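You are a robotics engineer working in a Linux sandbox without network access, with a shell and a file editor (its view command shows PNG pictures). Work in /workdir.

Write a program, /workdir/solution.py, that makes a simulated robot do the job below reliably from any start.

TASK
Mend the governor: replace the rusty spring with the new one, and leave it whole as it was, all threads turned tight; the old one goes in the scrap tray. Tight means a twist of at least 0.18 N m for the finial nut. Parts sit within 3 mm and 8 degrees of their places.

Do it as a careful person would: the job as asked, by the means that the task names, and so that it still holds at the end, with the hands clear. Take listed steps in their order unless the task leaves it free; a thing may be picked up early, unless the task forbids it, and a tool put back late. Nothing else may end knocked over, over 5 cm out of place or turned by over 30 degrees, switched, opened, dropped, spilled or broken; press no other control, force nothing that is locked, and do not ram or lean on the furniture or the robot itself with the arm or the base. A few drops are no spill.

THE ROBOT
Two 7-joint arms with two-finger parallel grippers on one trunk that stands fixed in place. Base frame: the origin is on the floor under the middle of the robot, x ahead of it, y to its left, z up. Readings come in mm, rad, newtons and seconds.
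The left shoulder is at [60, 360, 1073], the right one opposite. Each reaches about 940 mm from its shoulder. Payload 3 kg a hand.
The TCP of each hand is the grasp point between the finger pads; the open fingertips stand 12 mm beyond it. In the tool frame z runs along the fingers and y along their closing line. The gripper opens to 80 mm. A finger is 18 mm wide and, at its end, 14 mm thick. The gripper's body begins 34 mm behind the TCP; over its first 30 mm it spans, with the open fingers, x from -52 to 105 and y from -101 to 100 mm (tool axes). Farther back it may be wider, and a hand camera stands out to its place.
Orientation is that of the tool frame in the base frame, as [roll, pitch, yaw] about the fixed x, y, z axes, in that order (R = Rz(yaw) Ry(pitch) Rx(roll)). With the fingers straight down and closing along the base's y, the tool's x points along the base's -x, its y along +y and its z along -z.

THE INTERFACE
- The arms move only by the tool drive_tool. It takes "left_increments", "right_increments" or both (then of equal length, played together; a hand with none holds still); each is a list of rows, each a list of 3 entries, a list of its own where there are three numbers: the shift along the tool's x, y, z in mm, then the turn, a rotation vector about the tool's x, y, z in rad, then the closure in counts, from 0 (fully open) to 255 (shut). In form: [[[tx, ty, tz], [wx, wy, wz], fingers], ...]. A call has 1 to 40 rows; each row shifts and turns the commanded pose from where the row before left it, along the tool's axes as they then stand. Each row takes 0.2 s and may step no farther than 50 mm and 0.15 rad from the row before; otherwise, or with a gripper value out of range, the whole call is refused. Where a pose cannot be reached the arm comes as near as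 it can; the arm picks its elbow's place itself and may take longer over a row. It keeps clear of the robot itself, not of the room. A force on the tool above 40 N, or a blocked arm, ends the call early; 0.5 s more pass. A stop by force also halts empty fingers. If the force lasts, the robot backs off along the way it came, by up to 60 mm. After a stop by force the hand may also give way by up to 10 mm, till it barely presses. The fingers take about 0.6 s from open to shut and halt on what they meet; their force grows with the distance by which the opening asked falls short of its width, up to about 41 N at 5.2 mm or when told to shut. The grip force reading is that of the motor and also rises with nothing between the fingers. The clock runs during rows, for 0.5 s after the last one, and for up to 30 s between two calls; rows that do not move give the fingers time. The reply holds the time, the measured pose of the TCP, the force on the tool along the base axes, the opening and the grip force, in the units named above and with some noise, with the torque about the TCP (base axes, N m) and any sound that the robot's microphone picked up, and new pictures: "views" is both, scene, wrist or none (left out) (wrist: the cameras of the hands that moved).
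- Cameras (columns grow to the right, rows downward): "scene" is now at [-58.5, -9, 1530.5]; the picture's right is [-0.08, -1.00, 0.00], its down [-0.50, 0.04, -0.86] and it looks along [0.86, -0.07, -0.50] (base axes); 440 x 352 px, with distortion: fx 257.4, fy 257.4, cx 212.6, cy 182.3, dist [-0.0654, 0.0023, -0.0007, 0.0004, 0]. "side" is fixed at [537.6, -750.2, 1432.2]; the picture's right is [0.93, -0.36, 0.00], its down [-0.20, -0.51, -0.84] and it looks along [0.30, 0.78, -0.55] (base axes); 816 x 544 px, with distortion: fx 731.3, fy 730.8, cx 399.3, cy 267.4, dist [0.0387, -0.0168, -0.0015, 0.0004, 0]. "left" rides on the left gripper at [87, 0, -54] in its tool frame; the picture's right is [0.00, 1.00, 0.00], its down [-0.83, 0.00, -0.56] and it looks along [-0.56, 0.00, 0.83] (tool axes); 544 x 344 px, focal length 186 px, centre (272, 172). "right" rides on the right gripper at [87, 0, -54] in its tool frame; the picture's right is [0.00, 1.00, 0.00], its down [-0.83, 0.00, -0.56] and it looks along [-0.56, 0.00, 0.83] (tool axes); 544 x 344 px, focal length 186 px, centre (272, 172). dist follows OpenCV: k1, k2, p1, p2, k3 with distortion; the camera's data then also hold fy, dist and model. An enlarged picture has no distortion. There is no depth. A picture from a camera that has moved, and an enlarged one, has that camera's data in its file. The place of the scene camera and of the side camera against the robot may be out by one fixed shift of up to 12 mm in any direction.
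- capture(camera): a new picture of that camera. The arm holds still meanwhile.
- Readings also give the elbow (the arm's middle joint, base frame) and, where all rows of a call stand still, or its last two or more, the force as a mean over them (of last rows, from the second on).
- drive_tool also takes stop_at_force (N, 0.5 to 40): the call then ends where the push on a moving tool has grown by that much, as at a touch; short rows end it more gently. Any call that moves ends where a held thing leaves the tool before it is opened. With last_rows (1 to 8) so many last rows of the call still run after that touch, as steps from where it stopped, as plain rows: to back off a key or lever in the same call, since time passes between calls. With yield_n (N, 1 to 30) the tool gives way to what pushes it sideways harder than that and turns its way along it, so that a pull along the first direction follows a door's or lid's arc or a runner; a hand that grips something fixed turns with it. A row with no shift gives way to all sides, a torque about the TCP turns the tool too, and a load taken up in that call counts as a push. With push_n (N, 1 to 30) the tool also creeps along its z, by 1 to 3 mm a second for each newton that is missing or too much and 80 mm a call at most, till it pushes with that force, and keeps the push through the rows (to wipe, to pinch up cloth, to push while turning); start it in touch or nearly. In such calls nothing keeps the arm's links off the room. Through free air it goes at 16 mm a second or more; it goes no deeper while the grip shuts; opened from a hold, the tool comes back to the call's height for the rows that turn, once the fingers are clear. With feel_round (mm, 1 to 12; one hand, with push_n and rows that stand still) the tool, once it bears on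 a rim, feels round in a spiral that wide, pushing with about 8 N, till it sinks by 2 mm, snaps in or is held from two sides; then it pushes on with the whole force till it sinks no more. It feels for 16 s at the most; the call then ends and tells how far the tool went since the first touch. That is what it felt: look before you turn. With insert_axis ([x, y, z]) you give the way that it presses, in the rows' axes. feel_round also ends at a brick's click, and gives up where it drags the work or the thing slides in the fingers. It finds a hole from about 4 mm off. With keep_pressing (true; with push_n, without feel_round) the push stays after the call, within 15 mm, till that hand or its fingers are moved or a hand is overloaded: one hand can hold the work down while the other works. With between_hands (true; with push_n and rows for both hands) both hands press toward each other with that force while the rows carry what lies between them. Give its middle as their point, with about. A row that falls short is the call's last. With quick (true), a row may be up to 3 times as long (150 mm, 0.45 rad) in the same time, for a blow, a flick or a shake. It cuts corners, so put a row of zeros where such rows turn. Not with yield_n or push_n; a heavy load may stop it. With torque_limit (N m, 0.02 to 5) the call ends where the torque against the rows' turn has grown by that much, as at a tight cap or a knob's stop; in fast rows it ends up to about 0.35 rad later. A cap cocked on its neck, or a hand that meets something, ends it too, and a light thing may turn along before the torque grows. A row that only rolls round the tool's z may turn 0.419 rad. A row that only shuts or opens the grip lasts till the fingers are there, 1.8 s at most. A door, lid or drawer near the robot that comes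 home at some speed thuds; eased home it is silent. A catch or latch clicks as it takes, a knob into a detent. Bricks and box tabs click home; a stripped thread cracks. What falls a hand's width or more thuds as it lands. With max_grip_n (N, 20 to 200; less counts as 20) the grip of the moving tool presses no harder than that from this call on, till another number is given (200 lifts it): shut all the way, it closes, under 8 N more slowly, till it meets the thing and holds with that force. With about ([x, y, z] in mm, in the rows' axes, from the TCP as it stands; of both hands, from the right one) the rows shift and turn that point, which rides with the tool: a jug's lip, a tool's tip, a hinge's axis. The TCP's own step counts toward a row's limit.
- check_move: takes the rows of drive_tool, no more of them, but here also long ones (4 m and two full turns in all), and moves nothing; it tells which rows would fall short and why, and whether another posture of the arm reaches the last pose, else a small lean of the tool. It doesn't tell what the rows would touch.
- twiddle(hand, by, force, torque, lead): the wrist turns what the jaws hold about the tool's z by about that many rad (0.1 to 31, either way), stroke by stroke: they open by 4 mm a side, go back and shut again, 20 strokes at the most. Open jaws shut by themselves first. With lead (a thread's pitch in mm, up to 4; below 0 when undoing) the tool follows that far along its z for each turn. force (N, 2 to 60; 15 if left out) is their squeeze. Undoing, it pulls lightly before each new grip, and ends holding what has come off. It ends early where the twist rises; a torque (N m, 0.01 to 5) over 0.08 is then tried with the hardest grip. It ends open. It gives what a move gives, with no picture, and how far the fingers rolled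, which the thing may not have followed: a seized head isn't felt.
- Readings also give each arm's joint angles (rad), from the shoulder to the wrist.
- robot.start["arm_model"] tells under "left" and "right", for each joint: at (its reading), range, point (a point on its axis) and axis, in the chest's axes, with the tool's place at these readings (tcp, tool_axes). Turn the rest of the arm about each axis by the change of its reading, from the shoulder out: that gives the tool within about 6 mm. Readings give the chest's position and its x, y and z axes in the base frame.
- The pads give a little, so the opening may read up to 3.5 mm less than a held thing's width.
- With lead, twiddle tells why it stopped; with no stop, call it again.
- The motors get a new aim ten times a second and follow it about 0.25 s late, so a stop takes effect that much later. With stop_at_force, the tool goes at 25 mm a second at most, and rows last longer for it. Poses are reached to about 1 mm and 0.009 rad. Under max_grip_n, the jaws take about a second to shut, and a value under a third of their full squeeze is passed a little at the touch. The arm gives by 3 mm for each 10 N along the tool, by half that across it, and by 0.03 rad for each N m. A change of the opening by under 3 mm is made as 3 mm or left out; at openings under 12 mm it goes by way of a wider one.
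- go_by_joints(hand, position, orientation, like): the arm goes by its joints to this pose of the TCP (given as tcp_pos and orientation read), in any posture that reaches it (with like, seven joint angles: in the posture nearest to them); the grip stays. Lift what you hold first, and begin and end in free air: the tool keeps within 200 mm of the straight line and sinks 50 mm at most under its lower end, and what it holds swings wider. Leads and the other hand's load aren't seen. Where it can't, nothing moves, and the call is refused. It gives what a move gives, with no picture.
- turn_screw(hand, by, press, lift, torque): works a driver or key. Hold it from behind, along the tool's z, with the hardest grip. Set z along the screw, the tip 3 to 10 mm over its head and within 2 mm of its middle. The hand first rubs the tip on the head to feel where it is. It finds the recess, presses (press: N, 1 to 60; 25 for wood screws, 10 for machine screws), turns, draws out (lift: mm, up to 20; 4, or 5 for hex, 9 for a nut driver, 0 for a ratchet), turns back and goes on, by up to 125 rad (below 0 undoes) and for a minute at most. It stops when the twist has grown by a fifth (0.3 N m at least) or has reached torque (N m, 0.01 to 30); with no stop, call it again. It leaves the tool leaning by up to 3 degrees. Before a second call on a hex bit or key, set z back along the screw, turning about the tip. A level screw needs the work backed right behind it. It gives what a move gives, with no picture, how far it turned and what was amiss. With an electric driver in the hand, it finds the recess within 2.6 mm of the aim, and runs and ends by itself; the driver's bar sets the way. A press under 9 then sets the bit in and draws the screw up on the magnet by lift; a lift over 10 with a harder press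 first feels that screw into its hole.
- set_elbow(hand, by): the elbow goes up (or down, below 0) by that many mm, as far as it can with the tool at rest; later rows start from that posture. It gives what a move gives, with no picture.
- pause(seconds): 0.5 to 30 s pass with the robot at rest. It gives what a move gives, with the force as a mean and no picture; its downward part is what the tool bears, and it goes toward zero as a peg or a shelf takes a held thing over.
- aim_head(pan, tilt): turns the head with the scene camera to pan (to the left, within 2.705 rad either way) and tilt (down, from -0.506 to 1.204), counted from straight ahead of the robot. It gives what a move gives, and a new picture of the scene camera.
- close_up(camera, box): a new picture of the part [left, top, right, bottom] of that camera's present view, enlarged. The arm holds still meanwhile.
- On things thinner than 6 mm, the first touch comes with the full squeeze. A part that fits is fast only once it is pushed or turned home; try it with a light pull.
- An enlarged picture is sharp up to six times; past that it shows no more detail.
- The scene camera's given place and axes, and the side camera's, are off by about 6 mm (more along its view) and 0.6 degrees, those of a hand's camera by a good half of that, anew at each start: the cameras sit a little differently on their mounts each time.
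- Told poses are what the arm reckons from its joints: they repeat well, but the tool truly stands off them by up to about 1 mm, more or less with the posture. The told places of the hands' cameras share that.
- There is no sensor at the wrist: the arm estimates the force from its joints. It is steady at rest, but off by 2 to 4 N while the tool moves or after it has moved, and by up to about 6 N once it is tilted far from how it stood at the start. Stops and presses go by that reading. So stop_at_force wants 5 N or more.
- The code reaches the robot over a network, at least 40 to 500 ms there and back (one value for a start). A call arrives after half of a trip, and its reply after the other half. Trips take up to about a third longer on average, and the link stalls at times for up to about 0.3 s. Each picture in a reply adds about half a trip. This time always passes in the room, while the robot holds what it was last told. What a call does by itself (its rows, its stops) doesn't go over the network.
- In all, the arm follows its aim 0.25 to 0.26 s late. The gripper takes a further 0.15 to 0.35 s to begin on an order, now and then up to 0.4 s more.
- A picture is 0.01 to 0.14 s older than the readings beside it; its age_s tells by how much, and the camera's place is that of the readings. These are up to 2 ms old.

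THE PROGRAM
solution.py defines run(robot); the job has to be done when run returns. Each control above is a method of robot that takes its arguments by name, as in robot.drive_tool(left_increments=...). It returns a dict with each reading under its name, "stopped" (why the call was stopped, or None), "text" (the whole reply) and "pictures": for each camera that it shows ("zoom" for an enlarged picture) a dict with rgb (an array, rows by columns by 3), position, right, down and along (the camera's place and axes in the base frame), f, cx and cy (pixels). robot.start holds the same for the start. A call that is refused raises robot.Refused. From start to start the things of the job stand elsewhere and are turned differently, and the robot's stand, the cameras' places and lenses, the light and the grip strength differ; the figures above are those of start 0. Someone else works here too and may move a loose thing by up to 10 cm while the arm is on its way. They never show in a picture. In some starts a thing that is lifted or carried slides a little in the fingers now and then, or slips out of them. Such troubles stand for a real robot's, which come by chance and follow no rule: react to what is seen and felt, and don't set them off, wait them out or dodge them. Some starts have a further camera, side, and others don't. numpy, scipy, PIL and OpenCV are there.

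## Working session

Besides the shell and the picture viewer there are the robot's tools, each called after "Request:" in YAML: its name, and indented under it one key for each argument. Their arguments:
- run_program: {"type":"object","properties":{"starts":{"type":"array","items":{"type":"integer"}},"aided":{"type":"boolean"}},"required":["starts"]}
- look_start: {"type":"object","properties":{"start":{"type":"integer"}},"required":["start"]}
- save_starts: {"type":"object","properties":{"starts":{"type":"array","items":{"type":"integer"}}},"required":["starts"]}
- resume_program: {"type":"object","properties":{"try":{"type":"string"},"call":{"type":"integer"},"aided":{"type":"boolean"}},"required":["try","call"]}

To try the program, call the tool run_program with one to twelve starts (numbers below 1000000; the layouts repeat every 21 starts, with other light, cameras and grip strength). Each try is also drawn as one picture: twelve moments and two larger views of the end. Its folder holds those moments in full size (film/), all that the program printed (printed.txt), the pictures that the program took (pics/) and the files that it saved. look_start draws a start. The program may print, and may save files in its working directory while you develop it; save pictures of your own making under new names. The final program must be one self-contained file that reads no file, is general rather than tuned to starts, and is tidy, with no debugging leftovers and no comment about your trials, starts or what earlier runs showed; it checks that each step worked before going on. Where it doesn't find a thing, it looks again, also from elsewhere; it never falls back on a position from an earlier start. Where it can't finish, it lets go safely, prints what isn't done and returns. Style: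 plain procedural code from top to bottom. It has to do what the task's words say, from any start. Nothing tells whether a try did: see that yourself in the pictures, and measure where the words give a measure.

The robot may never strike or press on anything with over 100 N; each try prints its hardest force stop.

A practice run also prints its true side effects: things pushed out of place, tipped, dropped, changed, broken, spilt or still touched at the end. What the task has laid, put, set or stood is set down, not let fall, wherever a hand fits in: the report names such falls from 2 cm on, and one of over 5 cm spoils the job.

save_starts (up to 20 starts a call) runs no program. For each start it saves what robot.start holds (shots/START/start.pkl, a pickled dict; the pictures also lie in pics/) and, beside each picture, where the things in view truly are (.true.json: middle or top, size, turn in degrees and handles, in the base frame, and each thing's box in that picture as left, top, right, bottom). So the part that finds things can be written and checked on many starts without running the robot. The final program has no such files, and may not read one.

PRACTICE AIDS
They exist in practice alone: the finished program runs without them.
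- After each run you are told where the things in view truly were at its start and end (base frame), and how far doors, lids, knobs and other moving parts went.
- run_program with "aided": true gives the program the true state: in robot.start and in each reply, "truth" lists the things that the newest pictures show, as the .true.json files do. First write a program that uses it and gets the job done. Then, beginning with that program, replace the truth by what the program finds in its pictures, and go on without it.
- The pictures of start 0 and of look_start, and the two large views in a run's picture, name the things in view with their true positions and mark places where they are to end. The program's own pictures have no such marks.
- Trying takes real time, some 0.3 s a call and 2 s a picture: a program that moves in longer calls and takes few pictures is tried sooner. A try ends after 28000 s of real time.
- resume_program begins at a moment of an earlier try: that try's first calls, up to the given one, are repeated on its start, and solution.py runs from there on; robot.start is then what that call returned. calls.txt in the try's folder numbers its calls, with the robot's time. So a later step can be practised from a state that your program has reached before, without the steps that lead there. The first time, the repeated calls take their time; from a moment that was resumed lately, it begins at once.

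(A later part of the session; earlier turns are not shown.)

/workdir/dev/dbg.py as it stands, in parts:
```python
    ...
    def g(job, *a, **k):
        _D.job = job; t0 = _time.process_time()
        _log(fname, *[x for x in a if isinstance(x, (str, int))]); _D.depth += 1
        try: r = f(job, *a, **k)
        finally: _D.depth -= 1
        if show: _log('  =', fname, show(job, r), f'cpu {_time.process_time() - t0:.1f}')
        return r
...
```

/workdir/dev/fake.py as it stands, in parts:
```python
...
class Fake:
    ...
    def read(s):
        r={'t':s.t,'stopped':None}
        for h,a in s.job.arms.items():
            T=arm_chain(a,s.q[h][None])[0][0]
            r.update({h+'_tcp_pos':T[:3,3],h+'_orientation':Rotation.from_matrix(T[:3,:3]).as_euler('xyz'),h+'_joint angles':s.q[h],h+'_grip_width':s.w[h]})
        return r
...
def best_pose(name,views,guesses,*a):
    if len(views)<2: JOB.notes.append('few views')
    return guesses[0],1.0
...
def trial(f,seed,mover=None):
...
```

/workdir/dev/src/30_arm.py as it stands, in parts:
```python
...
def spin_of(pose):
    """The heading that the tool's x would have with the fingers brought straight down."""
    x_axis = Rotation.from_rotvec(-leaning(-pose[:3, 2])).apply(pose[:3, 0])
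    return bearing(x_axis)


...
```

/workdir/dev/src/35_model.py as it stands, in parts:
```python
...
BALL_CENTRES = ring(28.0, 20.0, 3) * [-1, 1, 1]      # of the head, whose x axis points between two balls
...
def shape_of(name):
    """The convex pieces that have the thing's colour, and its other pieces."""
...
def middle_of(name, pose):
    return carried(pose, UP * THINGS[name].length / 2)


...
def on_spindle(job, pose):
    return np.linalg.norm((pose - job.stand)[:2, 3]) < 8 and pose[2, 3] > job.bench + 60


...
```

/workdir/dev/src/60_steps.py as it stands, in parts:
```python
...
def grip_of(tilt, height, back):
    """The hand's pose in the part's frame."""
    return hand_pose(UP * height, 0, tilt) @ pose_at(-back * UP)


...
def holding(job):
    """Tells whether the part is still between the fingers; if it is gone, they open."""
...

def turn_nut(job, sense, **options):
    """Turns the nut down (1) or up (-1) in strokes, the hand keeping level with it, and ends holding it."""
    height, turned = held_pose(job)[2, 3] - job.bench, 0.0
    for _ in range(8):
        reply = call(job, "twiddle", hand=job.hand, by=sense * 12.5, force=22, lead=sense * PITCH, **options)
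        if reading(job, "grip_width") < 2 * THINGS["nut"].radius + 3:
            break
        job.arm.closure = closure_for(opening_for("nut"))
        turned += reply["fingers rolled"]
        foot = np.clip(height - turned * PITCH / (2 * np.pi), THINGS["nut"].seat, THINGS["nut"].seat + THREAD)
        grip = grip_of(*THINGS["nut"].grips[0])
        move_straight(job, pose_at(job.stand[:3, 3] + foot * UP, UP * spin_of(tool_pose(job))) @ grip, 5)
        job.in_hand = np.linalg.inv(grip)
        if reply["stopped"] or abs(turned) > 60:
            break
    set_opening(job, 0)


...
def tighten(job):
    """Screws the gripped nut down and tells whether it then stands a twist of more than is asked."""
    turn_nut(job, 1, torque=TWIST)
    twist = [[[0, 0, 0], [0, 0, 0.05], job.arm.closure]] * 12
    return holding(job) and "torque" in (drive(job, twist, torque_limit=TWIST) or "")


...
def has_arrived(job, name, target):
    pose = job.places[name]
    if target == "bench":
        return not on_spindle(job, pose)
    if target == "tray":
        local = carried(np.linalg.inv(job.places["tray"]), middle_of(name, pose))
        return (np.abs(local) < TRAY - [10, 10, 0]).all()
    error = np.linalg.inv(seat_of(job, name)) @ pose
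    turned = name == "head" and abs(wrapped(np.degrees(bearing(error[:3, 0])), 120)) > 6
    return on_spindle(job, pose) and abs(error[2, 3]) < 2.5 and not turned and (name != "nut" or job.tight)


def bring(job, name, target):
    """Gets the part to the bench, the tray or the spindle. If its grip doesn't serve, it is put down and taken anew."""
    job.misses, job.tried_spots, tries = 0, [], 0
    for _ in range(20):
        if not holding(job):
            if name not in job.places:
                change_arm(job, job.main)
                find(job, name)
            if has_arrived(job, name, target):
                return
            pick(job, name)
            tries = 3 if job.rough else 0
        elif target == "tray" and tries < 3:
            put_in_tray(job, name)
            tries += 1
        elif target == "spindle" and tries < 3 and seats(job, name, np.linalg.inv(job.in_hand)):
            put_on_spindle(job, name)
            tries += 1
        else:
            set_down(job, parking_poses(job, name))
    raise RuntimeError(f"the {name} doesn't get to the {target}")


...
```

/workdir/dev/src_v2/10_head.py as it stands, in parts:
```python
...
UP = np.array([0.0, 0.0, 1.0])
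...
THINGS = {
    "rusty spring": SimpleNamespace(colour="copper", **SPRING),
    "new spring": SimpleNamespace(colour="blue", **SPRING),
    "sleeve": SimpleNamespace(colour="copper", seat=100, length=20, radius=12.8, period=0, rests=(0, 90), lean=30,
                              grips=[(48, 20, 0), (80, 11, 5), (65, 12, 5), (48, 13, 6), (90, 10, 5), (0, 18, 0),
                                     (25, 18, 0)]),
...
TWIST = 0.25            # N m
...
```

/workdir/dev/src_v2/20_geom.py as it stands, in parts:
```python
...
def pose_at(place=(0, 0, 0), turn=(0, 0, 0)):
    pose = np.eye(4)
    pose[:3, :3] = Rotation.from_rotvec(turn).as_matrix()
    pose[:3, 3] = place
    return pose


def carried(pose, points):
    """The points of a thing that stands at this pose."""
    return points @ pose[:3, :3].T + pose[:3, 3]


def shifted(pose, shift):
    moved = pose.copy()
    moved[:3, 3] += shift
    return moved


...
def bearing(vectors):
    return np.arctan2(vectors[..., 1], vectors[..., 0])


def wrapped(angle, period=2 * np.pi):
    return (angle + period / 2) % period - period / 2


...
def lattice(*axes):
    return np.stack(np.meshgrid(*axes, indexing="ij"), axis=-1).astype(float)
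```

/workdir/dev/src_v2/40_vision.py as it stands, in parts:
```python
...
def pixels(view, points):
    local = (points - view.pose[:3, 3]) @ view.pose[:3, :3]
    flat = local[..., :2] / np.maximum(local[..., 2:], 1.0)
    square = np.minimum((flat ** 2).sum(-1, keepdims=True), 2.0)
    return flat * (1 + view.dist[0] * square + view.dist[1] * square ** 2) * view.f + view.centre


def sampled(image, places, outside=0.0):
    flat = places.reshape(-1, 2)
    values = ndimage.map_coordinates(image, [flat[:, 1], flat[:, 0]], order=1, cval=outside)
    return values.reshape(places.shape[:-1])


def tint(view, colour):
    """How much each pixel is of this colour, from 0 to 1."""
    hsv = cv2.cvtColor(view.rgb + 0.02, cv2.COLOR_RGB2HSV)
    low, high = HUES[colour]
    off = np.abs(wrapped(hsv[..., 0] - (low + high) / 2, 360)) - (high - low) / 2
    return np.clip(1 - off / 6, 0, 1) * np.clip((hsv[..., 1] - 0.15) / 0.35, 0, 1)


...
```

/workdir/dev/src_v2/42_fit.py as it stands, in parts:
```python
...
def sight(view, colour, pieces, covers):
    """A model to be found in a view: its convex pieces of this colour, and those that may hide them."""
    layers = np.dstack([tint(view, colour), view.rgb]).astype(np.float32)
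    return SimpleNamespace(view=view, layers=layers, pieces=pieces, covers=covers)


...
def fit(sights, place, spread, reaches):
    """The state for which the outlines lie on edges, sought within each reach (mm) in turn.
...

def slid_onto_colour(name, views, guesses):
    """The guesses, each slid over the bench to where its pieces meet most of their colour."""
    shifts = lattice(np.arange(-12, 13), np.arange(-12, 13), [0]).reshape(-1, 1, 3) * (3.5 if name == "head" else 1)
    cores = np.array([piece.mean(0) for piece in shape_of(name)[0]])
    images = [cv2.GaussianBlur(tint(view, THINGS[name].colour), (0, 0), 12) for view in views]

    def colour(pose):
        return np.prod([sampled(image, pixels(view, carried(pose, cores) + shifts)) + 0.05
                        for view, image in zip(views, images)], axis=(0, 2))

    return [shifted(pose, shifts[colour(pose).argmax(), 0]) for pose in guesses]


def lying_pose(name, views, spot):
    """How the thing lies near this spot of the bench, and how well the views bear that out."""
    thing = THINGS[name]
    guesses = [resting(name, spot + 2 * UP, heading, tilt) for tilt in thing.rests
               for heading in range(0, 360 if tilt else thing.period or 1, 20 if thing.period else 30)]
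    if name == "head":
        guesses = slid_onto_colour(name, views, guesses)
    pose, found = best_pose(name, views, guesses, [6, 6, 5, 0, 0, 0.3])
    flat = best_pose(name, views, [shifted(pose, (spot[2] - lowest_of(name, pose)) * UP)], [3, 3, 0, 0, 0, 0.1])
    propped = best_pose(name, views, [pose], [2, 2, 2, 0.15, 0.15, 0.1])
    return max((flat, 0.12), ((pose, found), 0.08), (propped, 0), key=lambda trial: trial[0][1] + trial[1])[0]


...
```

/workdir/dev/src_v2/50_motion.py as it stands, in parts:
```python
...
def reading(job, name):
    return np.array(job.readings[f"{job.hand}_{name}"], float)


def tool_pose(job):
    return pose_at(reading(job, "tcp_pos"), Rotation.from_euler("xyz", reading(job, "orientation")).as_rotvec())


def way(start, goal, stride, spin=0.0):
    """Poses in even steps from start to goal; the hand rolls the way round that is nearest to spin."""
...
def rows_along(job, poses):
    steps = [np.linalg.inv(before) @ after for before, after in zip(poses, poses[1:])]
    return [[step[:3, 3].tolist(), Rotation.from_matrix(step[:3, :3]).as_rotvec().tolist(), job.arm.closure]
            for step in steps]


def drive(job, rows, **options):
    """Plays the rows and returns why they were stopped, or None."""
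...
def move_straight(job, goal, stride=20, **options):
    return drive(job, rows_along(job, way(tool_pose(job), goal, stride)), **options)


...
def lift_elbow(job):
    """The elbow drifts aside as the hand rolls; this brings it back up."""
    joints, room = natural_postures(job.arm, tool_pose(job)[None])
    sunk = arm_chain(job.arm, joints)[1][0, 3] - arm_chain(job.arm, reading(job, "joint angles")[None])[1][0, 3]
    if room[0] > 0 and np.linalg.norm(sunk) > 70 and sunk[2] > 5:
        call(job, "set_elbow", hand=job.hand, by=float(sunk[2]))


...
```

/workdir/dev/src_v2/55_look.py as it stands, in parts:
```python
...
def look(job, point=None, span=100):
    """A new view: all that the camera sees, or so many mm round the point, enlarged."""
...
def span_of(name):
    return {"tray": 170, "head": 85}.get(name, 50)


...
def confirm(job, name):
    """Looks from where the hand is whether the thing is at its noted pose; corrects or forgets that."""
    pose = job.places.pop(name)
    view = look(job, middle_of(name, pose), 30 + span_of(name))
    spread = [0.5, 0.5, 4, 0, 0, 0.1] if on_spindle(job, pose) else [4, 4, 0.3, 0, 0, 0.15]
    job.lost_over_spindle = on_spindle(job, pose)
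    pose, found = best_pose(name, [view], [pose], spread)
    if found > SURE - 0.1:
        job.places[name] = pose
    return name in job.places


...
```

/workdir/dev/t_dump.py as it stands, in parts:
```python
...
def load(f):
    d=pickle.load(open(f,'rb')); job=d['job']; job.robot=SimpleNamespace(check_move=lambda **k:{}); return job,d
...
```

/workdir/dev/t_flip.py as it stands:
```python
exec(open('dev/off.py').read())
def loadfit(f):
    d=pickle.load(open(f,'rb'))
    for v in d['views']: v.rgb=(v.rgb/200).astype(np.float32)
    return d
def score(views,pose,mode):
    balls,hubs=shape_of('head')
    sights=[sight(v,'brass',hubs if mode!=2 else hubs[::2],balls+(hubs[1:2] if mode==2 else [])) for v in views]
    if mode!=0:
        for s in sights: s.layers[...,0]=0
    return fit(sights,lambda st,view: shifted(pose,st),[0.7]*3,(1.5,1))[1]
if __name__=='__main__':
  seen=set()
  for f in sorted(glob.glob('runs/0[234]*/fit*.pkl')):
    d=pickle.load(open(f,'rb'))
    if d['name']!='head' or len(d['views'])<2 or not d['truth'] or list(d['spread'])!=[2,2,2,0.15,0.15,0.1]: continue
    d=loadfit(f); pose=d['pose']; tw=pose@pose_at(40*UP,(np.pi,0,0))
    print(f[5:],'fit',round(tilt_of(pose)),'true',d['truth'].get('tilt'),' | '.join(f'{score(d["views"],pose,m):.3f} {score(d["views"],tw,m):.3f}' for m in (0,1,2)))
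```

```bash
cd /workdir && cat > dev/t_conf.py <<'E'
exec(open('dev/off.py').read())
import os
def loadfit(f):
    d=pickle.load(open(f,'rb'))
    for v in d['views']: v.rgb=(v.rgb/200).astype(np.float32)
    return d
res={}
for r in sorted(glob.glob('runs/04[0-5]*')):
    if not os.path.exists(r+'/dump01_ready.pkl'): continue
    stand=pickle.load(open(r+'/dump01_ready.pkl','rb'))['job'].stand
    for f in sorted(glob.glob(r+'/fit*.pkl')):
        d=pickle.load(open(f,'rb'))
        if list(d['spread'])!=[0.5,0.5,4,0,0,0.1]: continue
        d=loadfit(f); name=d['name']; g=d['guesses'][0]
        p=pose_at([*stand[:2,3],g[2,3]],UP*bearing(g[:3,0]))
        out=[]
        for gs,sp in ((g,[0.5,0.5,4,0,0,0.1]),(p,[0.5,0.5,4,0,0,0.1]),(p,[1,1,4,0,0,0.1]),(p,[1,1,2,0,0,0.1])):
            pose,found=best_pose(name,d['views'],[gs],sp)
            out.append((pose[2,3]-stand[2,3]-THINGS[name].seat,found,np.degrees(wrapped(bearing(pose[:3,0])-bearing(stand[:3,0])-np.radians(30),np.radians(120)))))
        t=d['truth']
        print(f[5:],name,'true z',t and t.get('centre',[0,0,0])[2],'prior',np.round(g[:3,3]-stand[:3,3]-THINGS[name].seat*UP,1),' | '.join(f'{a:5.1f} {b:.2f}'+(f' {c:4.1f}' if name=='head' else '') for a,b,c in out))
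E
python dev/t_conf.py
```

```text
042_start14/fit20.pkl new spring true z 826.0 prior [-1.2 -1.2  1.4]   1.1 0.90 |   1.0 0.90 |   0.9 0.90 |   0.9 0.90
042_start14/fit23.pkl sleeve true z 850.0 prior [-0.4 -0.4 -1. ]   2.4 0.83 |   2.4 0.83 |   2.3 0.83 |   1.4 0.83
042_start14/fit26.pkl head true z 886.0 prior [-0.2 -0.5  0.3]   0.4 0.94 -0.4 |   0.1 0.95 -0.4 |   0.2 0.95 -0.4 |   0.2 0.95 -0.4
042_start14/fit29.pkl nut true z 925.0 prior [-0.8 -0.  -0. ]  -1.6 0.87 |  -1.7 0.86 |  -1.6 0.87 |  -1.4 0.87
042_start15/fit20.pkl new spring true z 826.0 prior [-0.5 -0.6  0.5]   1.0 0.81 |   0.9 0.81 |   0.8 0.81 |   0.7 0.81
042_start15/fit23.pkl sleeve true z 850.0 prior [ 0.7  0.7 -1. ]   0.5 0.82 |   0.9 0.82 |   0.8 0.82 |   0.4 0.82
042_start15/fit30.pkl head true z 886.0 prior [ 0.  -0.  -0.1]   0.7 0.94 -0.6 |   0.7 0.94 -0.5 |   0.6 0.94 -0.6 |   0.6 0.94 -0.6
042_start15/fit37.pkl nut true z 925.0 prior [ 0.2 -0.3  0.3]  -0.6 1.00 |  -0.4 1.00 |  -0.4 1.00 |  -0.4 1.00
042_start16/fit30.pkl new spring true z 826.0 prior [ 0.4 -0.4  1. ]   0.8 0.90 |   0.6 0.90 |   0.3 0.90 |   0.4 0.90
042_start16/fit33.pkl sleeve true z 850.0 prior [ 0.2 -0.1 -1. ]   1.1 0.83 |   1.4 0.83 |   1.7 0.83 |   0.9 0.83
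042_start16/fit44.pkl head true z 886.0 prior [1.  0.4 5.2]  -0.1 0.81  2.2 |   0.8 0.81  2.0 |   0.7 0.81  2.0 |   1.4 0.79  2.0
042_start16/fit51.pkl nut true z 925.0 prior [ 0.4 -0.1 -0.4]  -0.9 0.82 |  -0.7 0.82 |  -0.9 0.82 |  -0.8 0.82
042_start21/fit28.pkl new spring true z 826.0 prior [ 0.1 -0.4  0.4]   0.9 0.90 |   1.2 0.90 |   1.0 0.90 |   0.9 0.90
042_start21/fit31.pkl sleeve true z 850.0 prior [-0.8 -0.6  0.8]   2.0 0.85 |   1.8 0.86 |   2.0 0.85 |   1.7 0.85
042_start21/fit34.pkl head true z 886.0 prior [0.4 0.  2.6]   1.2 0.89 -0.4 |   1.4 0.89 -0.4 |   1.2 0.89 -0.4 |   1.4 0.89 -0.4
042_start21/fit37.pkl nut true z 925.0 prior [-0.  -0.5 -0.3]  -0.7 1.00 |  -0.6 1.00 |  -0.3 1.00 |  -0.3 1.00
045_start23/fit21.pkl new spring true z 826.0 prior [ 0.2 -0.8 -0.4]   0.7 0.83 |   1.2 0.83 |   0.9 0.83 |   0.4 0.83
045_start23/fit27.pkl sleeve true z 850.0 prior [0.4 0.9 0. ]   0.4 0.84 |   1.1 0.84 |   1.2 0.84 |   0.9 0.84
045_start23/fit30.pkl head true z 886.0 prior [-0.  -0.3  1.2]  -0.0 0.95  0.2 |   0.3 0.94  0.1 |   0.4 0.94  0.1 |   0.5 0.94  0.1
045_start23/fit33.pkl nut true z 925.0 prior [-0.4  0.2 -0.1]  -0.8 0.86 |  -0.8 0.86 |  -0.8 0.86 |  -0.7 0.86
045_start23/fit35.pkl nut true z 925.0 prior [-0.6  0.3 -0.3]  -0.6 0.91 |  -0.5 0.91 |  -0.5 0.91 |  -0.5 0.91
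045_start24/fit26.pkl new spring true z 826.0 prior [-1.   0.6  1.3]   0.5 0.90 |  -0.4 0.90 |  -0.4 0.90 |  -0.3 0.90
045_start24/fit32.pkl sleeve true z 850.0 prior [-0.5 -0.1 -1.6]   0.9 0.82 |   1.1 0.82 |   1.2 0.82 |   0.5 0.82
045_start24/fit39.pkl head true z 886.0 prior [ 2.3 -1.7  1.4]   5.2 0.53  3.8 |   0.5 0.94  3.3 |   0.2 0.93  3.3 |   0.3 0.93  3.3
045_start24/fit41.pkl head true z 886.0 prior [ 2.1 -2.   3.2]   4.6 0.61  1.0 |   0.6 0.94  0.4 |   0.3 0.94  0.4 |   0.8 0.94  0.5
045_start24/fit43.pkl head true z 886.0 prior [ 1.2 -1.1  2.9]   4.4 0.68  0.0 |   1.0 0.95 -0.3 |   0.4 0.94 -0.2 |   0.9 0.94 -0.2
045_start24/fit45.pkl head true z 886.0 prior [ 2.3 -1.4  2.6]   4.7 0.62  1.4 |   0.4 0.94  1.3 |   0.1 0.94  1.3 |   0.5 0.94  1.3
045_start24/fit47.pkl head true z 886.0 prior [ 1.4 -1.6  2.9]   4.0 0.72  2.1 |   0.7 0.94  1.5 |   0.4 0.94  1.5 |   0.8 0.94  1.5
045_start24/fit49.pkl head true z 886.0 prior [ 1.9 -1.5  1.8]   4.6 0.63  0.4 |   0.4 0.94  0.2 |   0.3 0.94  0.3 |   0.4 0.94  0.3
045_start24/fit51.pkl head true z 886.0 prior [ 1.7 -1.5  2.4]   4.4 0.71  1.2 |   0.6 0.94  0.7 |   0.4 0.94  0.7 |   0.6 0.94  0.7
045_start24/fit53.pkl head true z 886.0 prior [ 2.1 -1.1  3.2]   4.2 0.70  2.3 |   0.3 0.94  2.2 |   0.3 0.94  2.1 |   0.7 0.94  2.1
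045_start24/fit55.pkl head true z 886.0 prior [ 2.1 -1.7  2.9]   4.6 0.67 -0.7 |  -0.1 0.94 -1.0 |   0.1 0.94 -1.1 |   0.3 0.94 -1.1
045_start25/fit23.pkl new spring true z 826.0 prior [0.6 0.3 0.4]   1.4 0.81 |   1.3 0.82 |   1.0 0.81 |   0.8 0.81
045_start25/fit26.pkl sleeve true z 850.0 prior [-0.2  0.1  0.7]   1.6 0.86 |   1.9 0.86 |   2.0 0.86 |   1.7 0.86
045_start25/fit35.pkl head true z 886.0 prior [-1.1  1.3  1.4]   0.0 0.95  0.2 |   0.7 0.95  0.0 |   0.7 0.95  0.1 |   0.8 0.95  0.1
045_start25/fit39.pkl nut true z 925.0 prior [-0.8  0.8  0.2]  -0.5 0.88 |  -0.7 0.88 |  -0.5 0.88 |  -0.5 0.88
045_start29/fit20.pkl new spring true z 826.0 prior [0.6 0.1 0.3]   0.7 0.74 |   0.9 0.75 |   0.1 0.76 |   0.2 0.76
045_start29/fit23.pkl sleeve true z 850.0 prior [-0.2  0.3  0.8]   0.5 0.84 |   0.9 0.84 |   1.1 0.84 |   1.0 0.84
045_start31/fit23.pkl new spring true z 826.0 prior [ 0.7 -0.4  0.2]   0.9 0.80 |   0.7 0.80 |   0.3 0.81 |   0.3 0.81
045_start31/fit26.pkl sleeve true z 850.0 prior [ 0.  -0.4  0.7]   1.3 0.85 |   1.3 0.85 |   1.5 0.85 |   1.3 0.85
045_start31/fit29.pkl head true z 886.0 prior [ 0.7 -0.4  0. ]   0.2 0.95 -0.4 |   0.5 0.95 -0.3 |   0.2 0.95 -0.3 |   0.2 0.95 -0.4
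045_start31/fit32.pkl nut true z 925.0 prior [ 0.1  0.3 -0.6]  -0.5 0.87 |  -0.6 0.88 |  -0.8 0.88 |  -0.8 0.88
045_start32/fit20.pkl new spring true z 826.0 prior [ 0.2 -1.  -0. ]   1.2 0.75 |   2.1 0.75 |   1.5 0.74 |   1.0 0.75
045_start32/fit23.pkl sleeve true z 850.0 prior [-0.7 -0.2 -1.1]   2.2 0.83 |   2.0 0.82 |   2.2 0.82 |   1.2 0.82
045_start32/fit30.pkl head true z 886.0 prior [-0.5  0.2  0.6]   0.1 0.94 -0.0 |  -0.3 0.94  0.2 |   0.3 0.94 -0.0 |   0.3 0.94 -0.0
045_start32/fit33.pkl nut true z 925.0 prior [-1.1 -0.3 -0.2]  -0.3 0.89 |  -0.3 0.89 |  -0.3 0.89 |  -0.3 0.89
045_start33/fit26.pkl new spring true z 826.0 prior [0.2 0.7 1.2]   0.6 0.90 |   0.2 0.90 |  -0.1 0.90 |   0.0 0.90
045_start33/fit29.pkl sleeve true z 850.0 prior [0.2 0.8 1.3]   0.8 0.86 |   1.4 0.86 |   1.5 0.86 |   1.4 0.86
045_start33/fit33.pkl head true z 886.0 prior [-0.5  0.3  3.4]   0.8 0.95  5.0 |   0.0 0.95  4.7 |   0.3 0.95  4.6 |   0.6 0.95  4.6
045_start33/fit36.pkl nut true z 925.0 prior [ 0.4 -0.3  0. ]  -0.5 0.99 |  -0.6 0.99 |  -0.7 0.99 |  -0.6 0.99
045_start38/fit24.pkl new spring true z 826.0 prior [1.1 0.2 1.4]   0.3 0.79 |   0.2 0.79 |   0.4 0.79 |   0.8 0.79
045_start38/fit27.pkl sleeve true z 850.0 prior [ 0.4 -0.4 -0.6]   1.3 0.79 |   1.4 0.79 |   1.4 0.79 |   0.9 0.79
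045_start38/fit30.pkl head true z 886.0 prior [ 0.1 -0.5 -0.5]  -0.0 0.95 -0.3 |  -0.2 0.95 -0.1 |  -0.3 0.95 -0.2 |  -0.3 0.95 -0.2
045_start38/fit33.pkl nut true z 925.0 prior [-0.2  0.3 -0.3]  -1.1 0.88 |  -0.8 0.88 |  -0.5 0.88 |  -0.5 0.88
045_start39/fit22.pkl new spring true z 826.0 prior [-0.5  0.3  0. ]   1.6 0.82 |   1.2 0.82 |   0.9 0.82 |   0.6 0.82
045_start39/fit29.pkl sleeve true z 850.0 prior [-0.4  0.5 -0.2]   1.6 0.83 |   1.5 0.83 |   1.8 0.83 |   1.3 0.83
045_start39/fit32.pkl head true z 886.0 prior [-0.3 -0.3 -0. ]   0.2 0.94 -0.2 |   0.5 0.94 -0.1 |   0.3 0.94 -0.0 |   0.3 0.94 -0.0
045_start41/fit21.pkl new spring true z 826.0 prior [ 0.4  0.2 -0.5]   1.5 0.73 |   2.3 0.73 |   1.6 0.75 |   0.9 0.74
045_start41/fit24.pkl sleeve true z 850.0 prior [-0.1 -0.2  0.3]   1.5 0.84 |   1.8 0.84 |   1.7 0.84 |   1.3 0.85
045_start41/fit27.pkl head true z 886.0 prior [-1.1  0.3  0.9]   0.1 0.89 -0.3 |  -0.8 0.90 -0.3 |  -0.1 0.89 -0.3 |  -0.1 0.88 -0.3
045_start41/fit30.pkl nut true z 925.0 prior [0.  0.7 0.5]  -1.1 0.78 |  -1.6 0.78 |  -1.4 0.78 |  -1.2 0.78
045_start42/fit24.pkl new spring true z 826.0 prior [0.3 0.2 0.4]   0.8 0.90 |   1.0 0.90 |   0.7 0.90 |   0.7 0.90
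045_start42/fit27.pkl sleeve true z 850.0 prior [ 0.3 -0.   0.9]   2.5 0.85 |   2.7 0.85 |   2.6 0.85 |   2.2 0.85
045_start42/fit30.pkl head true z 886.0 prior [0.1 0.6 1.2]   0.3 0.94  0.1 |   0.6 0.95  0.2 |   0.4 0.94  0.2 |   0.5 0.95  0.2
045_start53/fit20.pkl new spring true z 826.0 prior [ 0.  -0.4  0.4]   1.6 0.78 |   1.7 0.77 |   1.1 0.78 |   0.9 0.77
045_start53/fit23.pkl sleeve true z 850.0 prior [-0.3 -0.2 -0.1]   1.6 0.84 |   1.3 0.84 |   1.5 0.84 |   1.1 0.85
045_start53/fit26.pkl head true z 886.0 prior [-0.4  0.6  0.6]   0.6 0.92  0.4 |   0.2 0.92  0.6 |   0.4 0.92  0.7 |   0.4 0.92  0.7
045_start53/fit29.pkl nut true z 925.0 prior [-0.5  0.3  0.2]  -0.5 0.99 |  -0.7 0.99 |  -0.7 0.99 |  -0.6 0.99
```

```bash
cd /workdir && cp -r dev/src dev/src_v3 && python - <<'E'
import re
def sub(f,a,b):
    s=open(f).read(); assert s.count(a)==1,(f,a,s.count(a)); open(f,'w').write(s.replace(a,b))
S='dev/src/60_steps.py'
sub(S,'''def turn_nut(job, sense, **options):
    """Turns the nut down (1) or up (-1) in strokes, the hand keeping level with it, and ends holding it."""
''','''def spin_to_middle(job):
    """The turn of the upright hand that brings its wrist to the middle of its range."""
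    return (job.arm.limits[6].mean() - reading(job, "joint angles")[6]) * np.sign(job.arm.axes[6, 2])


def turn_nut(job, sense, **options):
    """Turns the nut down (1) or up (-1) in strokes, the hand keeping level with it, and ends holding it."""
''')
sub(S,'''        grip = grip_of(*THINGS["nut"].grips[0])
        move_straight(job, pose_at(job.stand[:3, 3] + foot * UP, UP * spin_of(tool_pose(job))) @ grip, 5)
        job.in_hand = np.linalg.inv(grip)
''','''        grip, spin = grip_of(*THINGS["nut"].grips[0]), spin_to_middle(job)
        level = pose_at(job.stand[:3, 3] + foot * UP, UP * (spin_of(tool_pose(job)) + spin)) @ grip
        drive(job, rows_along(job, way(tool_pose(job), level, 5, spin)))
        lift_elbow(job)
        job.in_hand = np.linalg.inv(grip)
''')
sub(S,'''    """Screws the gripped nut down and tells whether it then stands a twist of more than is asked."""
    turn_nut(job, 1, torque=TWIST)
    twist = [[[0, 0, 0], [0, 0, 0.05], job.arm.closure]] * 12
    return holding(job) and "torque" in (drive(job, twist, torque_limit=TWIST) or "")
''','''    """Starts the gripped nut under a light press, screws it down, and tells whether it then stands the twist."""
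    def rolls(angle, count):
        return [[[0, 0, 0], [0, 0, angle], job.arm.closure]] * count

    drive(job, rolls(-0.15, int(spin_to_middle(job) / 0.15)) + rolls(0.15, 15), push_n=6)
    for _ in range(3):
        if not holding(job):
            break
        turn_nut(job, 1, torque=TWIST)
        if holding(job) and "torque" in (drive(job, rolls(0.05, 12), torque_limit=TWIST) or ""):
            return True
    return False
''')
sub(S,'''    turned = name == "head" and abs(wrapped(np.degrees(bearing(error[:3, 0])), 120)) > 6
    return on_spindle(job, pose) and abs(error[2, 3]) < 2.5 and not turned and (name != "nut" or job.tight)
''','''    if name == "head" and abs(wrapped(np.degrees(bearing(error[:3, 0])), 120)) > 4.5:
        return False
    return on_spindle(job, pose) and (abs(error[2, 3]) < 3 and job.tight if name == "nut" else abs(error[2, 3]) < 4.5)
''')
sub(S,"    for _ in range(20):\n        if not holding(job):","    for _ in range(30):\n        if not holding(job):")
sub('dev/src/55_look.py','''    view = look(job, middle_of(name, pose), 30 + span_of(name))
    spread = [0.5, 0.5, 4, 0, 0, 0.1] if on_spindle(job, pose) else [4, 4, 0.3, 0, 0, 0.15]
    job.lost_over_spindle = on_spindle(job, pose)
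    pose, found = best_pose(name, [view], [pose], spread)
''','''    job.lost_over_spindle, spread = on_spindle(job, pose), [4, 4, 0.3, 0, 0, 0.15]
    if job.lost_over_spindle:
        pose, spread = pose_at([*job.stand[:2, 3], pose[2, 3]], UP * bearing(pose[:3, 0])), [1, 1, 2.5, 0, 0, 0.1]
    pose, found = best_pose(name, [look(job, middle_of(name, pose), 30 + span_of(name))], [pose], spread)
''')
F='dev/src/42_fit.py'
sub(F,'''def slid_onto_colour(name, views, guesses):
    """The guesses, each slid over the bench to where its pieces meet most of their colour."""
    shifts = lattice(np.arange(-12, 13), np.arange(-12, 13), [0]).reshape(-1, 1, 3) * (3.5 if name == "head" else 1)
    cores = np.array([piece.mean(0) for piece in shape_of(name)[0]])
    images = [cv2.GaussianBlur(tint(view, THINGS[name].colour), (0, 0), 12) for view in views]

    def colour(pose):
        return np.prod([sampled(image, pixels(view, carried(pose, cores) + shifts)) + 0.05
                        for view, image in zip(views, images)], axis=(0, 2))

    return [shifted(pose, shifts[colour(pose).argmax(), 0]) for pose in guesses]
''','''def slid_onto_brass(views, heads):
    """These poses of the head, each slid over the bench to where its balls meet the most brass."""
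    shifts = lattice(np.arange(-12, 13), np.arange(-12, 13), [0]).reshape(-1, 1, 3) * 3.5
    images = [cv2.GaussianBlur(tint(view, "brass"), (0, 0), 12) for view in views]

    def brass(pose):
        return np.prod([sampled(image, pixels(view, carried(pose, BALL_CENTRES) + shifts)) + 0.05
                        for view, image in zip(views, images)], axis=(0, 2))

    return [shifted(pose, shifts[brass(pose).argmax(), 0]) for pose in heads]


def right_way_up(views, head):
    """The head's balls look the same when it is turned over; its hubs tell which way round it lies."""
    balls, (flange, neck, top) = shape_of("head")
    sights = [sight(view, "brass", [flange, top], [*balls, neck]) for view in views]
    for seen in sights:
        seen.layers[..., 0] = 0

    def hubs_found(pose):
        return fit(sights, lambda state, view: shifted(pose, state), [0.7] * 3, (1.5, 1))[1]

    turned = head @ pose_at(2 * BALL_CENTRES[0, 2] * UP, (np.pi, 0, 0))
    return turned if hubs_found(turned) > hubs_found(head) + 0.01 else head
''')
sub(F,'''        guesses = slid_onto_colour(name, views, guesses)
''','''        guesses = slid_onto_brass(views, guesses)
''')
sub(F,'''    return max((flat, 0.12), ((pose, found), 0.08), (propped, 0), key=lambda trial: trial[0][1] + trial[1])[0]
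''','''    pose, found = max((flat, 0.12), ((pose, found), 0.08), (propped, 0), key=lambda trial: trial[0][1] + trial[1])[0]
    return right_way_up(views, pose) if name == "head" and found else pose, found
''')
E
sed -n 1,200p dev/t_flip.py >/dev/null; python dev/t_flip.py; dev/show.sh 045_start29 150 420 200 | head -150
```

```text
042_start15/fit27.pkl fit 0 true 0 0.077 0.039 | 0.077 0.039 | 0.077 0.035
042_start16/fit37.pkl fit 110 true 111 0.001 0.001 | 0.002 0.002 | 0.001 0.001
042_start16/fit40.pkl fit 112 true 111 0.069 0.025 | 0.069 0.024 | 0.067 0.021
042_start21/fit11.pkl fit 112 true 111 0.073 0.049 | 0.073 0.047 | 0.040 0.023
045_start24/fit36.pkl fit 0 true 0 0.064 0.051 | 0.064 0.049 | 0.064 0.050
045_start25/fit30.pkl fit 0 true 0 0.105 0.061 | 0.104 0.063 | 0.105 0.050
045_start29/fit27.pkl fit 111 true 111 0.037 0.024 | 0.037 0.024 | 0.032 0.014
045_start29/fit31.pkl fit 111 true 112 0.039 0.023 | 0.039 0.023 | 0.035 0.018
045_start29/fit35.pkl fit 112 true 112 0.034 0.020 | 0.034 0.021 | 0.030 0.014
045_start29/fit39.pkl fit 111 true 112 0.045 0.017 | 0.049 0.017 | 0.044 0.010
045_start29/fit43.pkl fit 111 true 112 0.037 0.018 | 0.039 0.019 | 0.035 0.010
045_start29/fit47.pkl fit 112 true 112 0.044 0.033 | 0.043 0.034 | 0.031 0.017
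045_start29/fit53.pkl fit 0 true 0 0.050 0.030 | 0.050 0.029 | 0.047 0.024
045_start29/fit57.pkl fit 61 true 119 0.072 0.090 | 0.069 0.092 | 0.029 0.059
045_start29/fit69.pkl fit 111 true 112 0.052 0.025 | 0.044 0.024 | 0.039 0.019
045_start29/fit73.pkl fit 111 true 112 0.065 0.045 | 0.063 0.044 | 0.034 0.022
045_start32/fit27.pkl fit 0 true 0 0.070 0.031 | 0.070 0.031 | 0.069 0.029
 419.6 #150        fit15 rusty spring found 1.00 mid [679.9 144.2 757.9] tilt 0.0 moved [-1.  -3.9  3.3] | err [-0.1  0.2 -0.1] true tilt 0 yaw -104.0
 419.6 #150        fit16 rusty spring found 0.45 mid [679.4 144.5 752.6] tilt 0.0 moved [-0.5  0.4  0. ] | err [-0.6  0.5 -5.4] true tilt 0 yaw -104.0
 419.6 #150        fit17 rusty spring found 1.00 mid [679.9 144.2 757.9] tilt 0.3 moved [ 0.  0. -0.] | err [-0.1  0.2 -0.1] true tilt 0 yaw -104.0
 419.6 #150  bring new spring spindle
 419.6 #150    pick new spring
 431.1 #155        fit18 new spring found 0.95 mid [694.5 -99.5 752.6] tilt 0.0 moved [-0.  -0.1  0. ] | err [-0.5 -0.5 -1.4] true tilt 0 yaw -64.0
 437.7 #159      = pick held new spring tcp [694.7 -99.2 793.7] tilt 50 head -9 w 21.1
 437.7 #159    put_on_spindle new spring
 437.7 #159      carry
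 439.3 #160          > set_elbow {'by': 39.620368873664574} tcp [ 694.6 -100.   794.2] w 21.1 F [ 0.6 -0.8 -2. ] |  [ 292.9 -208.2 1243.9]
 444.3 #164          fit19 new spring found 1.00 mid [750.5  -3.3 947.9] tilt 0.3 moved [-0.1  0.2  0.3] | err [-0.5 -0.3 -1.1] true tilt 0 yaw -105.0
 445.4 #165        = carry goal [749.9  -4.9 811.1] tcp [750.1  -6.  959.5] tilt 50 head -50 w 21.1
 445.4 #165      lower
 448.2 #166          > drive_tool {'stop_at_force': 6} tcp [749.9  -5.8 933. ] w 21.1 F [-0.6 -0.4 -0.7] | row 11 (right hand): touch;  
 449.4 #167          > drive_tool {'stop_at_force': 6} tcp [749.9  -5.7 933. ] w 21.1 F [-0.6 -0.1 -0.8] | row 3 (right hand): touch;  
 449.4 #167        = lower 98.0
 457.8 #168        > drive_tool {'push_n': 8, 'feel_round': 4} tcp [750.3  -5.3 852.9] w 21.1 F [ 0.2 -0.6 -1.7] | the right tool went since the first touch: [0.4, 0.1, -80.3] 
 457.8 #168      lower
 460.2 #169          > drive_tool {'stop_at_force': 6} tcp [750.6  -5.  835.3] w 21.1 F [-0.6  0.1 -2. ] | row 8 (right hand): touch;  
 460.2 #169        = lower 0.3
 462.9 #172        fit20 new spring found 0.74 mid [750.5  -5.1 825.3] tilt 0.1 moved [ 0.1 -0.3  0.4] | err [ 0.5 -0.1 -0.7] true tilt 0 yaw -105.0
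 462.9 #172  bring sleeve spindle
 462.9 #172    pick sleeve
 478.5 #179        fit21 sleeve found 0.84 mid [612.2   0.4 749.3] tilt 0.0 moved [ 0.2 -0.2 -0. ] | err [ 0.2 -0.6 -0.7] true tilt 0 yaw 9.0
 485.0 #183      = pick held sleeve tcp [613.9  -4.4 786. ] tilt 48 head 100 w 25.4
 485.0 #183    put_on_spindle sleeve
 485.0 #183      carry
 489.5 #187          fit22 sleeve found 1.00 mid [749.1  -5.4 944.9] tilt 0.2 moved [-0.1  0.5 -0.3] | err [ 0.1 -0.4  0.9] true tilt 1 yaw 6.0
 490.5 #188        = carry goal [749.9  -4.9 839.1] tcp [750.9 -10.3 952.3] tilt 48 head 100 w 25.4
 490.5 #188      lower
 498.1 #189          > drive_tool {'stop_at_force': 6} tcp [750.6  -9.8 857.1] w 25.4 F [-1.1 -0.1  0. ] | row 34 (right hand): touch;  
 498.1 #189        = lower 0.8
 500.8 #192        fit23 sleeve found 0.84 mid [750.4  -5.  849.6] tilt 0.2 moved [ 0.7 -0.3 -0.3] | err [ 0.4 -1.  -0.4] true tilt 0 yaw 7.0
 500.8 #192  bring head spindle
 500.8 #192    pick head
 510.2 #198        fit24 head found 0.94 mid [565.5  37.2 765.4] tilt 0.1 moved [ 1.1 -0.2  0. ] | err [-4.5 -0.8 -0.6] true tilt 0 yaw -80.0
 517.0 #202      = pick held head tcp [565.4  36.9 822.7] tilt 0 head -170 w 23.6
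 517.0 #202    put_on_spindle head
 517.0 #202      carry
 518.5 #204          > drive_tool {} tcp [564.7  37.6 870.2] w 0.0 F [-0.9  0.5 -0.6] | row 3 (right hand): the held thing left the tool 
 518.5 #204          travel failed to [750.2  -4.9 988.7] dump 2 tcp [564.7  37.6 870.2] tilt 0 head -170 w 0.0
 519.7 #205        = carry None tcp [564.8  37.6 870.2] tilt 0 head -170 w 40.0
 519.7 #205    find head
 542.7 #223        fit25 head found 0.90 mid [612.9 -23.8 759.5] tilt 111.0 moved [-2.5  7.7 -7.6] | err [-2.1 -4.8  1.5] true tilt 111 yaw -169.0
 542.7 #223        fit26 head found 0.90 mid [612.9 -23.8 759.6] tilt 111.0 moved [-0. -0.  0.] | err [-2.1 -4.8  1.6] true tilt 111 yaw -169.0
 542.7 #223        fit27 head found 0.90 mid [612.9 -23.7 759.5] tilt 111.2 moved [-0.  0. -0.] | err [-2.1 -4.7  1.5] true tilt 111 yaw -169.0
 542.7 #223    pick head
 581.0 #228        fit28 head found 0.94 mid [613.1 -23.6 759.6] tilt 111.0 moved [ 0.2  0.2 -0. ] | err [-1.9 -4.6  1.6] true tilt 111 yaw -169.0
 584.5 #230        > drive_tool {'stop_at_force': 8} tcp [614.1 -26.6 798.4] w 43.9 F [ 0.2  1.1 -0.1] | row 8 (right hand): touch;  
 586.0 #231      = pick held None tcp [603.  -29.  842.3] tilt 14 head -105 w 43.9
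 586.0 #231    find head
 610.9 #249        fit29 head found 0.92 mid [616.3 -24.4 759.4] tilt 111.0 moved [-2.1  7.  -7.7] | err [-1.7 -4.4  1.4] true tilt 112 yaw -170.0
 610.9 #249        fit30 head found 0.92 mid [616.3 -24.4 759.6] tilt 111.0 moved [ 0. -0.  0.] | err [-1.7 -4.4  1.6] true tilt 112 yaw -170.0
 610.9 #249        fit31 head found 0.92 mid [616.3 -24.4 759.4] tilt 111.1 moved [0. 0. 0.] | err [-1.7 -4.4  1.4] true tilt 112 yaw -170.0
 610.9 #249    pick head
 647.9 #254        fit32 head found 0.95 mid [616.6 -24.2 759.6] tilt 111.0 moved [ 0.3  0.2 -0. ] | err [-1.4 -4.2  1.6] true tilt 112 yaw -170.0
 651.5 #256        > drive_tool {'stop_at_force': 8} tcp [619.  -28.6 793.6] w 43.9 F [0.8 1.3 0.2] | row 8 (right hand): touch;  
 653.0 #257      = pick held None tcp [616.9 -33.6 838.1] tilt 8 head -120 w 43.9
 653.0 #257    find head
 678.0 #276        fit33 head found 0.91 mid [616.7 -24.4 759.7] tilt 111.0 moved [-1.6  7.1 -7.4] | err [-2.3 -4.4  1.7] true tilt 112 yaw -170.0
 678.0 #276        fit34 head found 0.91 mid [616.8 -24.4 759.6] tilt 111.0 moved [ 0. -0.  0.] | err [-2.2 -4.4  1.6] true tilt 112 yaw -170.0
 678.0 #276        fit35 head found 0.91 mid [616.7 -24.3 759.7] tilt 111.5 moved [-0.   0.1 -0. ] | err [-2.3 -4.3  1.7] true tilt 112 yaw -170.0
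 678.0 #276    pick head
 714.2 #281        fit36 head found 0.96 mid [617.4 -24.3 759.6] tilt 111.0 moved [ 0.7  0.  -0. ] | err [-1.6 -4.3  1.6] true tilt 112 yaw -170.0
 717.8 #283        > drive_tool {'stop_at_force': 8} tcp [620.1 -27.7 792.2] w 43.9 F [0.  1.  0.7] | row 8 (right hand): touch;  
 719.2 #284      = pick held None tcp [622.1 -33.6 836.4] tilt 8 head -121 w 43.9
 719.2 #284    find head
 741.5 #301        > set_elbow {'by': 14.248331742494202} tcp [593.9 -34.4 843.3] w 43.9 F [ 0.   1.3 -1.8] |  [ 231.  -191.  1295.1]
 746.5 #304        fit37 head found 0.96 mid [617.1 -24.2 759.6] tilt 111.0 moved [ 2.2  3.7 -7.5] | err [-1.9 -4.2  1.6] true tilt 112 yaw -170.0
 746.5 #304        fit38 head found 0.96 mid [617.1 -24.2 759.6] tilt 111.0 moved [-0.  0.  0.] | err [-1.9 -4.2  1.6] true tilt 112 yaw -170.0
 746.5 #304        fit39 head found 0.96 mid [617.1 -24.3 759.6] tilt 111.2 moved [ 0. -0. -0.] | err [-1.9 -4.3  1.6] true tilt 112 yaw -170.0
 746.5 #304    pick head
 783.4 #309        fit40 head found 0.95 mid [617.1 -24.3 759.6] tilt 111.0 moved [ 0.  -0.  -0.1] | err [-1.9 -4.3  1.6] true tilt 112 yaw -170.0
 787.0 #311        > drive_tool {'stop_at_force': 8} tcp [618.7 -29.3 793.3] w 43.9 F [ 0.3  0.1 -0.4] | row 8 (right hand): touch;  
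 788.5 #312      = pick held None tcp [611.1 -43.  835.8] tilt 20 head -121 w 43.9
 788.5 #312    find head
 814.5 #331        fit41 head found 0.96 mid [618.6 -23.8 759.9] tilt 111.0 moved [ 0.8  1.2 -7.3] | err [-2.4 -4.8  1.9] true tilt 112 yaw -171.0
 814.5 #331        fit42 head found 0.96 mid [618.7 -23.8 759.6] tilt 111.0 moved [ 0.  -0.1  0. ] | err [-2.3 -4.8  1.6] true tilt 112 yaw -171.0
 814.5 #331        fit43 head found 0.96 mid [618.7 -23.8 759.8] tilt 111.3 moved [ 0.  -0.1 -0.1] | err [-2.3 -4.8  1.8] true tilt 112 yaw -171.0
 814.5 #331    pick head
 851.5 #336        fit44 head found 0.98 mid [618.5 -23.9 759.6] tilt 111.0 moved [-0.2 -0.  -0.1] | err [-2.5 -4.9  1.6] true tilt 112 yaw -171.0
 855.2 #338        > drive_tool {'stop_at_force': 8} tcp [621.1 -28.3 790.6] w 43.9 F [0.2 0.7 0.1] | row 8 (right hand): touch;  
 859.0 #340      = pick held head tcp [620.8 -28.4 815.1] tilt 20 head -136 w 18.2
 859.0 #340    set_down
 859.0 #340      carry
 863.9 #345        = carry goal [551.7  58.1 768.9] tcp [565.   32.8 821.3] tilt 20 head -147 w 18.2
 863.9 #345      lower
 866.8 #346          > drive_tool {'stop_at_force': 6} tcp [565.9  32.5 795.3] w 18.2 F [0.6 0.4 0. ] | row 11 (right hand): touch;  
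 868.0 #347          > drive_tool {'stop_at_force': 6} tcp [565.5  32.4 795.3] w 18.2 F [0.3 0.3 0.5] | row 3 (right hand): touch;  
 868.0 #347        = lower 4.5
 870.7 #349    find head
 892.0 #366        > set_elbow {'by': 14.017729404986767} tcp [548.9  31.  843. ] w 39.1 F [ 0.5  0.8 -1.4] |  [ 269.1 -246.1 1295.9]
 897.1 #369        fit45 head found 0.96 mid [568.6  32.2 759.7] tilt 111.0 moved [-4.8  4.7 -7.4] | err [-3.4 -3.8  1.7] true tilt 112 yaw 173.0
 897.1 #369        fit46 head found 0.97 mid [568.6  32.2 759.6] tilt 111.0 moved [-0. -0.  0.] | err [-3.4 -3.8  1.6] true tilt 112 yaw 173.0
 897.1 #369        fit47 head found 0.96 mid [568.6  32.4 759.7] tilt 111.5 moved [-0.   0.1 -0. ] | err [-3.4 -3.6  1.7] true tilt 112 yaw 173.0
 897.1 #369    pick head
 903.4 #374        fit48 head found 0.91 mid [568.7  32.1 759.5] tilt 111.0 moved [ 0.1 -0.1 -0.1] | err [-3.3 -3.9  1.5] true tilt 112 yaw 173.0
 910.0 #378      = pick held head tcp [578.6  13.4 786.9] tilt 21 head -64 w 23.2
 910.0 #378    set_down
 910.0 #378      carry
 924.9 #383          fit49 head found 0.13 mid [648.4 -11.6 798. ] tilt 14.1 moved [-0. -0.  0.] | err [-1.6 -3.6  3. ] true tilt 15 yaw -32.0
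 924.9 #383          fit50 head found 0.13 mid [648.3 -11.6 798. ] tilt 14.5 moved [15.2  0.  -6.8] | err [-1.7 -3.6  3. ] true tilt 15 yaw -32.0
 926.1 #384        = carry goal [641.6 -10.9 742.3] tcp [648.4 -11.4 818.9] tilt 76 head -0 w 23.2
 926.1 #384      lower
 929.1 #385          > drive_tool {'stop_at_force': 6} tcp [649.1 -10.9 791.6] w 23.2 F [ 0.6 -0.6 -1.1] | row 12 (right hand): touch;  
 930.4 #386          > drive_tool {'stop_at_force': 6} tcp [648.7 -11.  791.5] w 23.2 F [ 0.  -0.8 -0.7] | row 3 (right hand): touch;  
 930.4 #386        = lower 2.5
 933.0 #388    find head
 934.5 #389        > set_elbow {'by': 20.07447480778137} tcp [605.  -11.3 802.1] w 39.2 F [-0.7 -1.5 -0.2] |  [ 230.2 -147.9 1254.9]
 958.8 #404        > set_elbow {'by': 19.593747695579168} tcp [ 687.5  -36.9 1038.8] w 39.2 F [ 0.   0.6 -0.6] |  [ 284.  -292.  1300.9]
 967.5 #410        fit51 head found 0.97 mid [640.7 -11.3 766.6] tilt 0.0 moved [ 0.8 -0.9 -0.6] | err [-2.3 -5.3  0.6] true tilt 0 yaw -31.0
 967.5 #410        fit52 head found 0.72 mid [641.5 -11.4 765.1] tilt 0.0 moved [ 0.8 -0.1  0. ] | err [-1.5 -5.4 -0.9] true tilt 0 yaw -31.0
 967.5 #410        fit53 head found 0.97 mid [640.9 -11.3 766.5] tilt 0.4 moved [ 0.2  0.  -0.1] | err [-2.1 -5.3  0.5] true tilt 0 yaw -31.0
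 967.5 #410    pick head
 972.2 #415        fit54 head found 0.98 mid [640.8 -10.8 766.5] tilt 0.0 moved [ 0.1  0.5 -0.1] | err [-2.2 -4.8  0.5] true tilt 0 yaw -31.0
 978.7 #419      = pick held head tcp [640.5 -10.7 823.8] tilt 0 head 180 w 23.2
 978.7 #419    put_on_spindle head
 978.7 #419      carry
```

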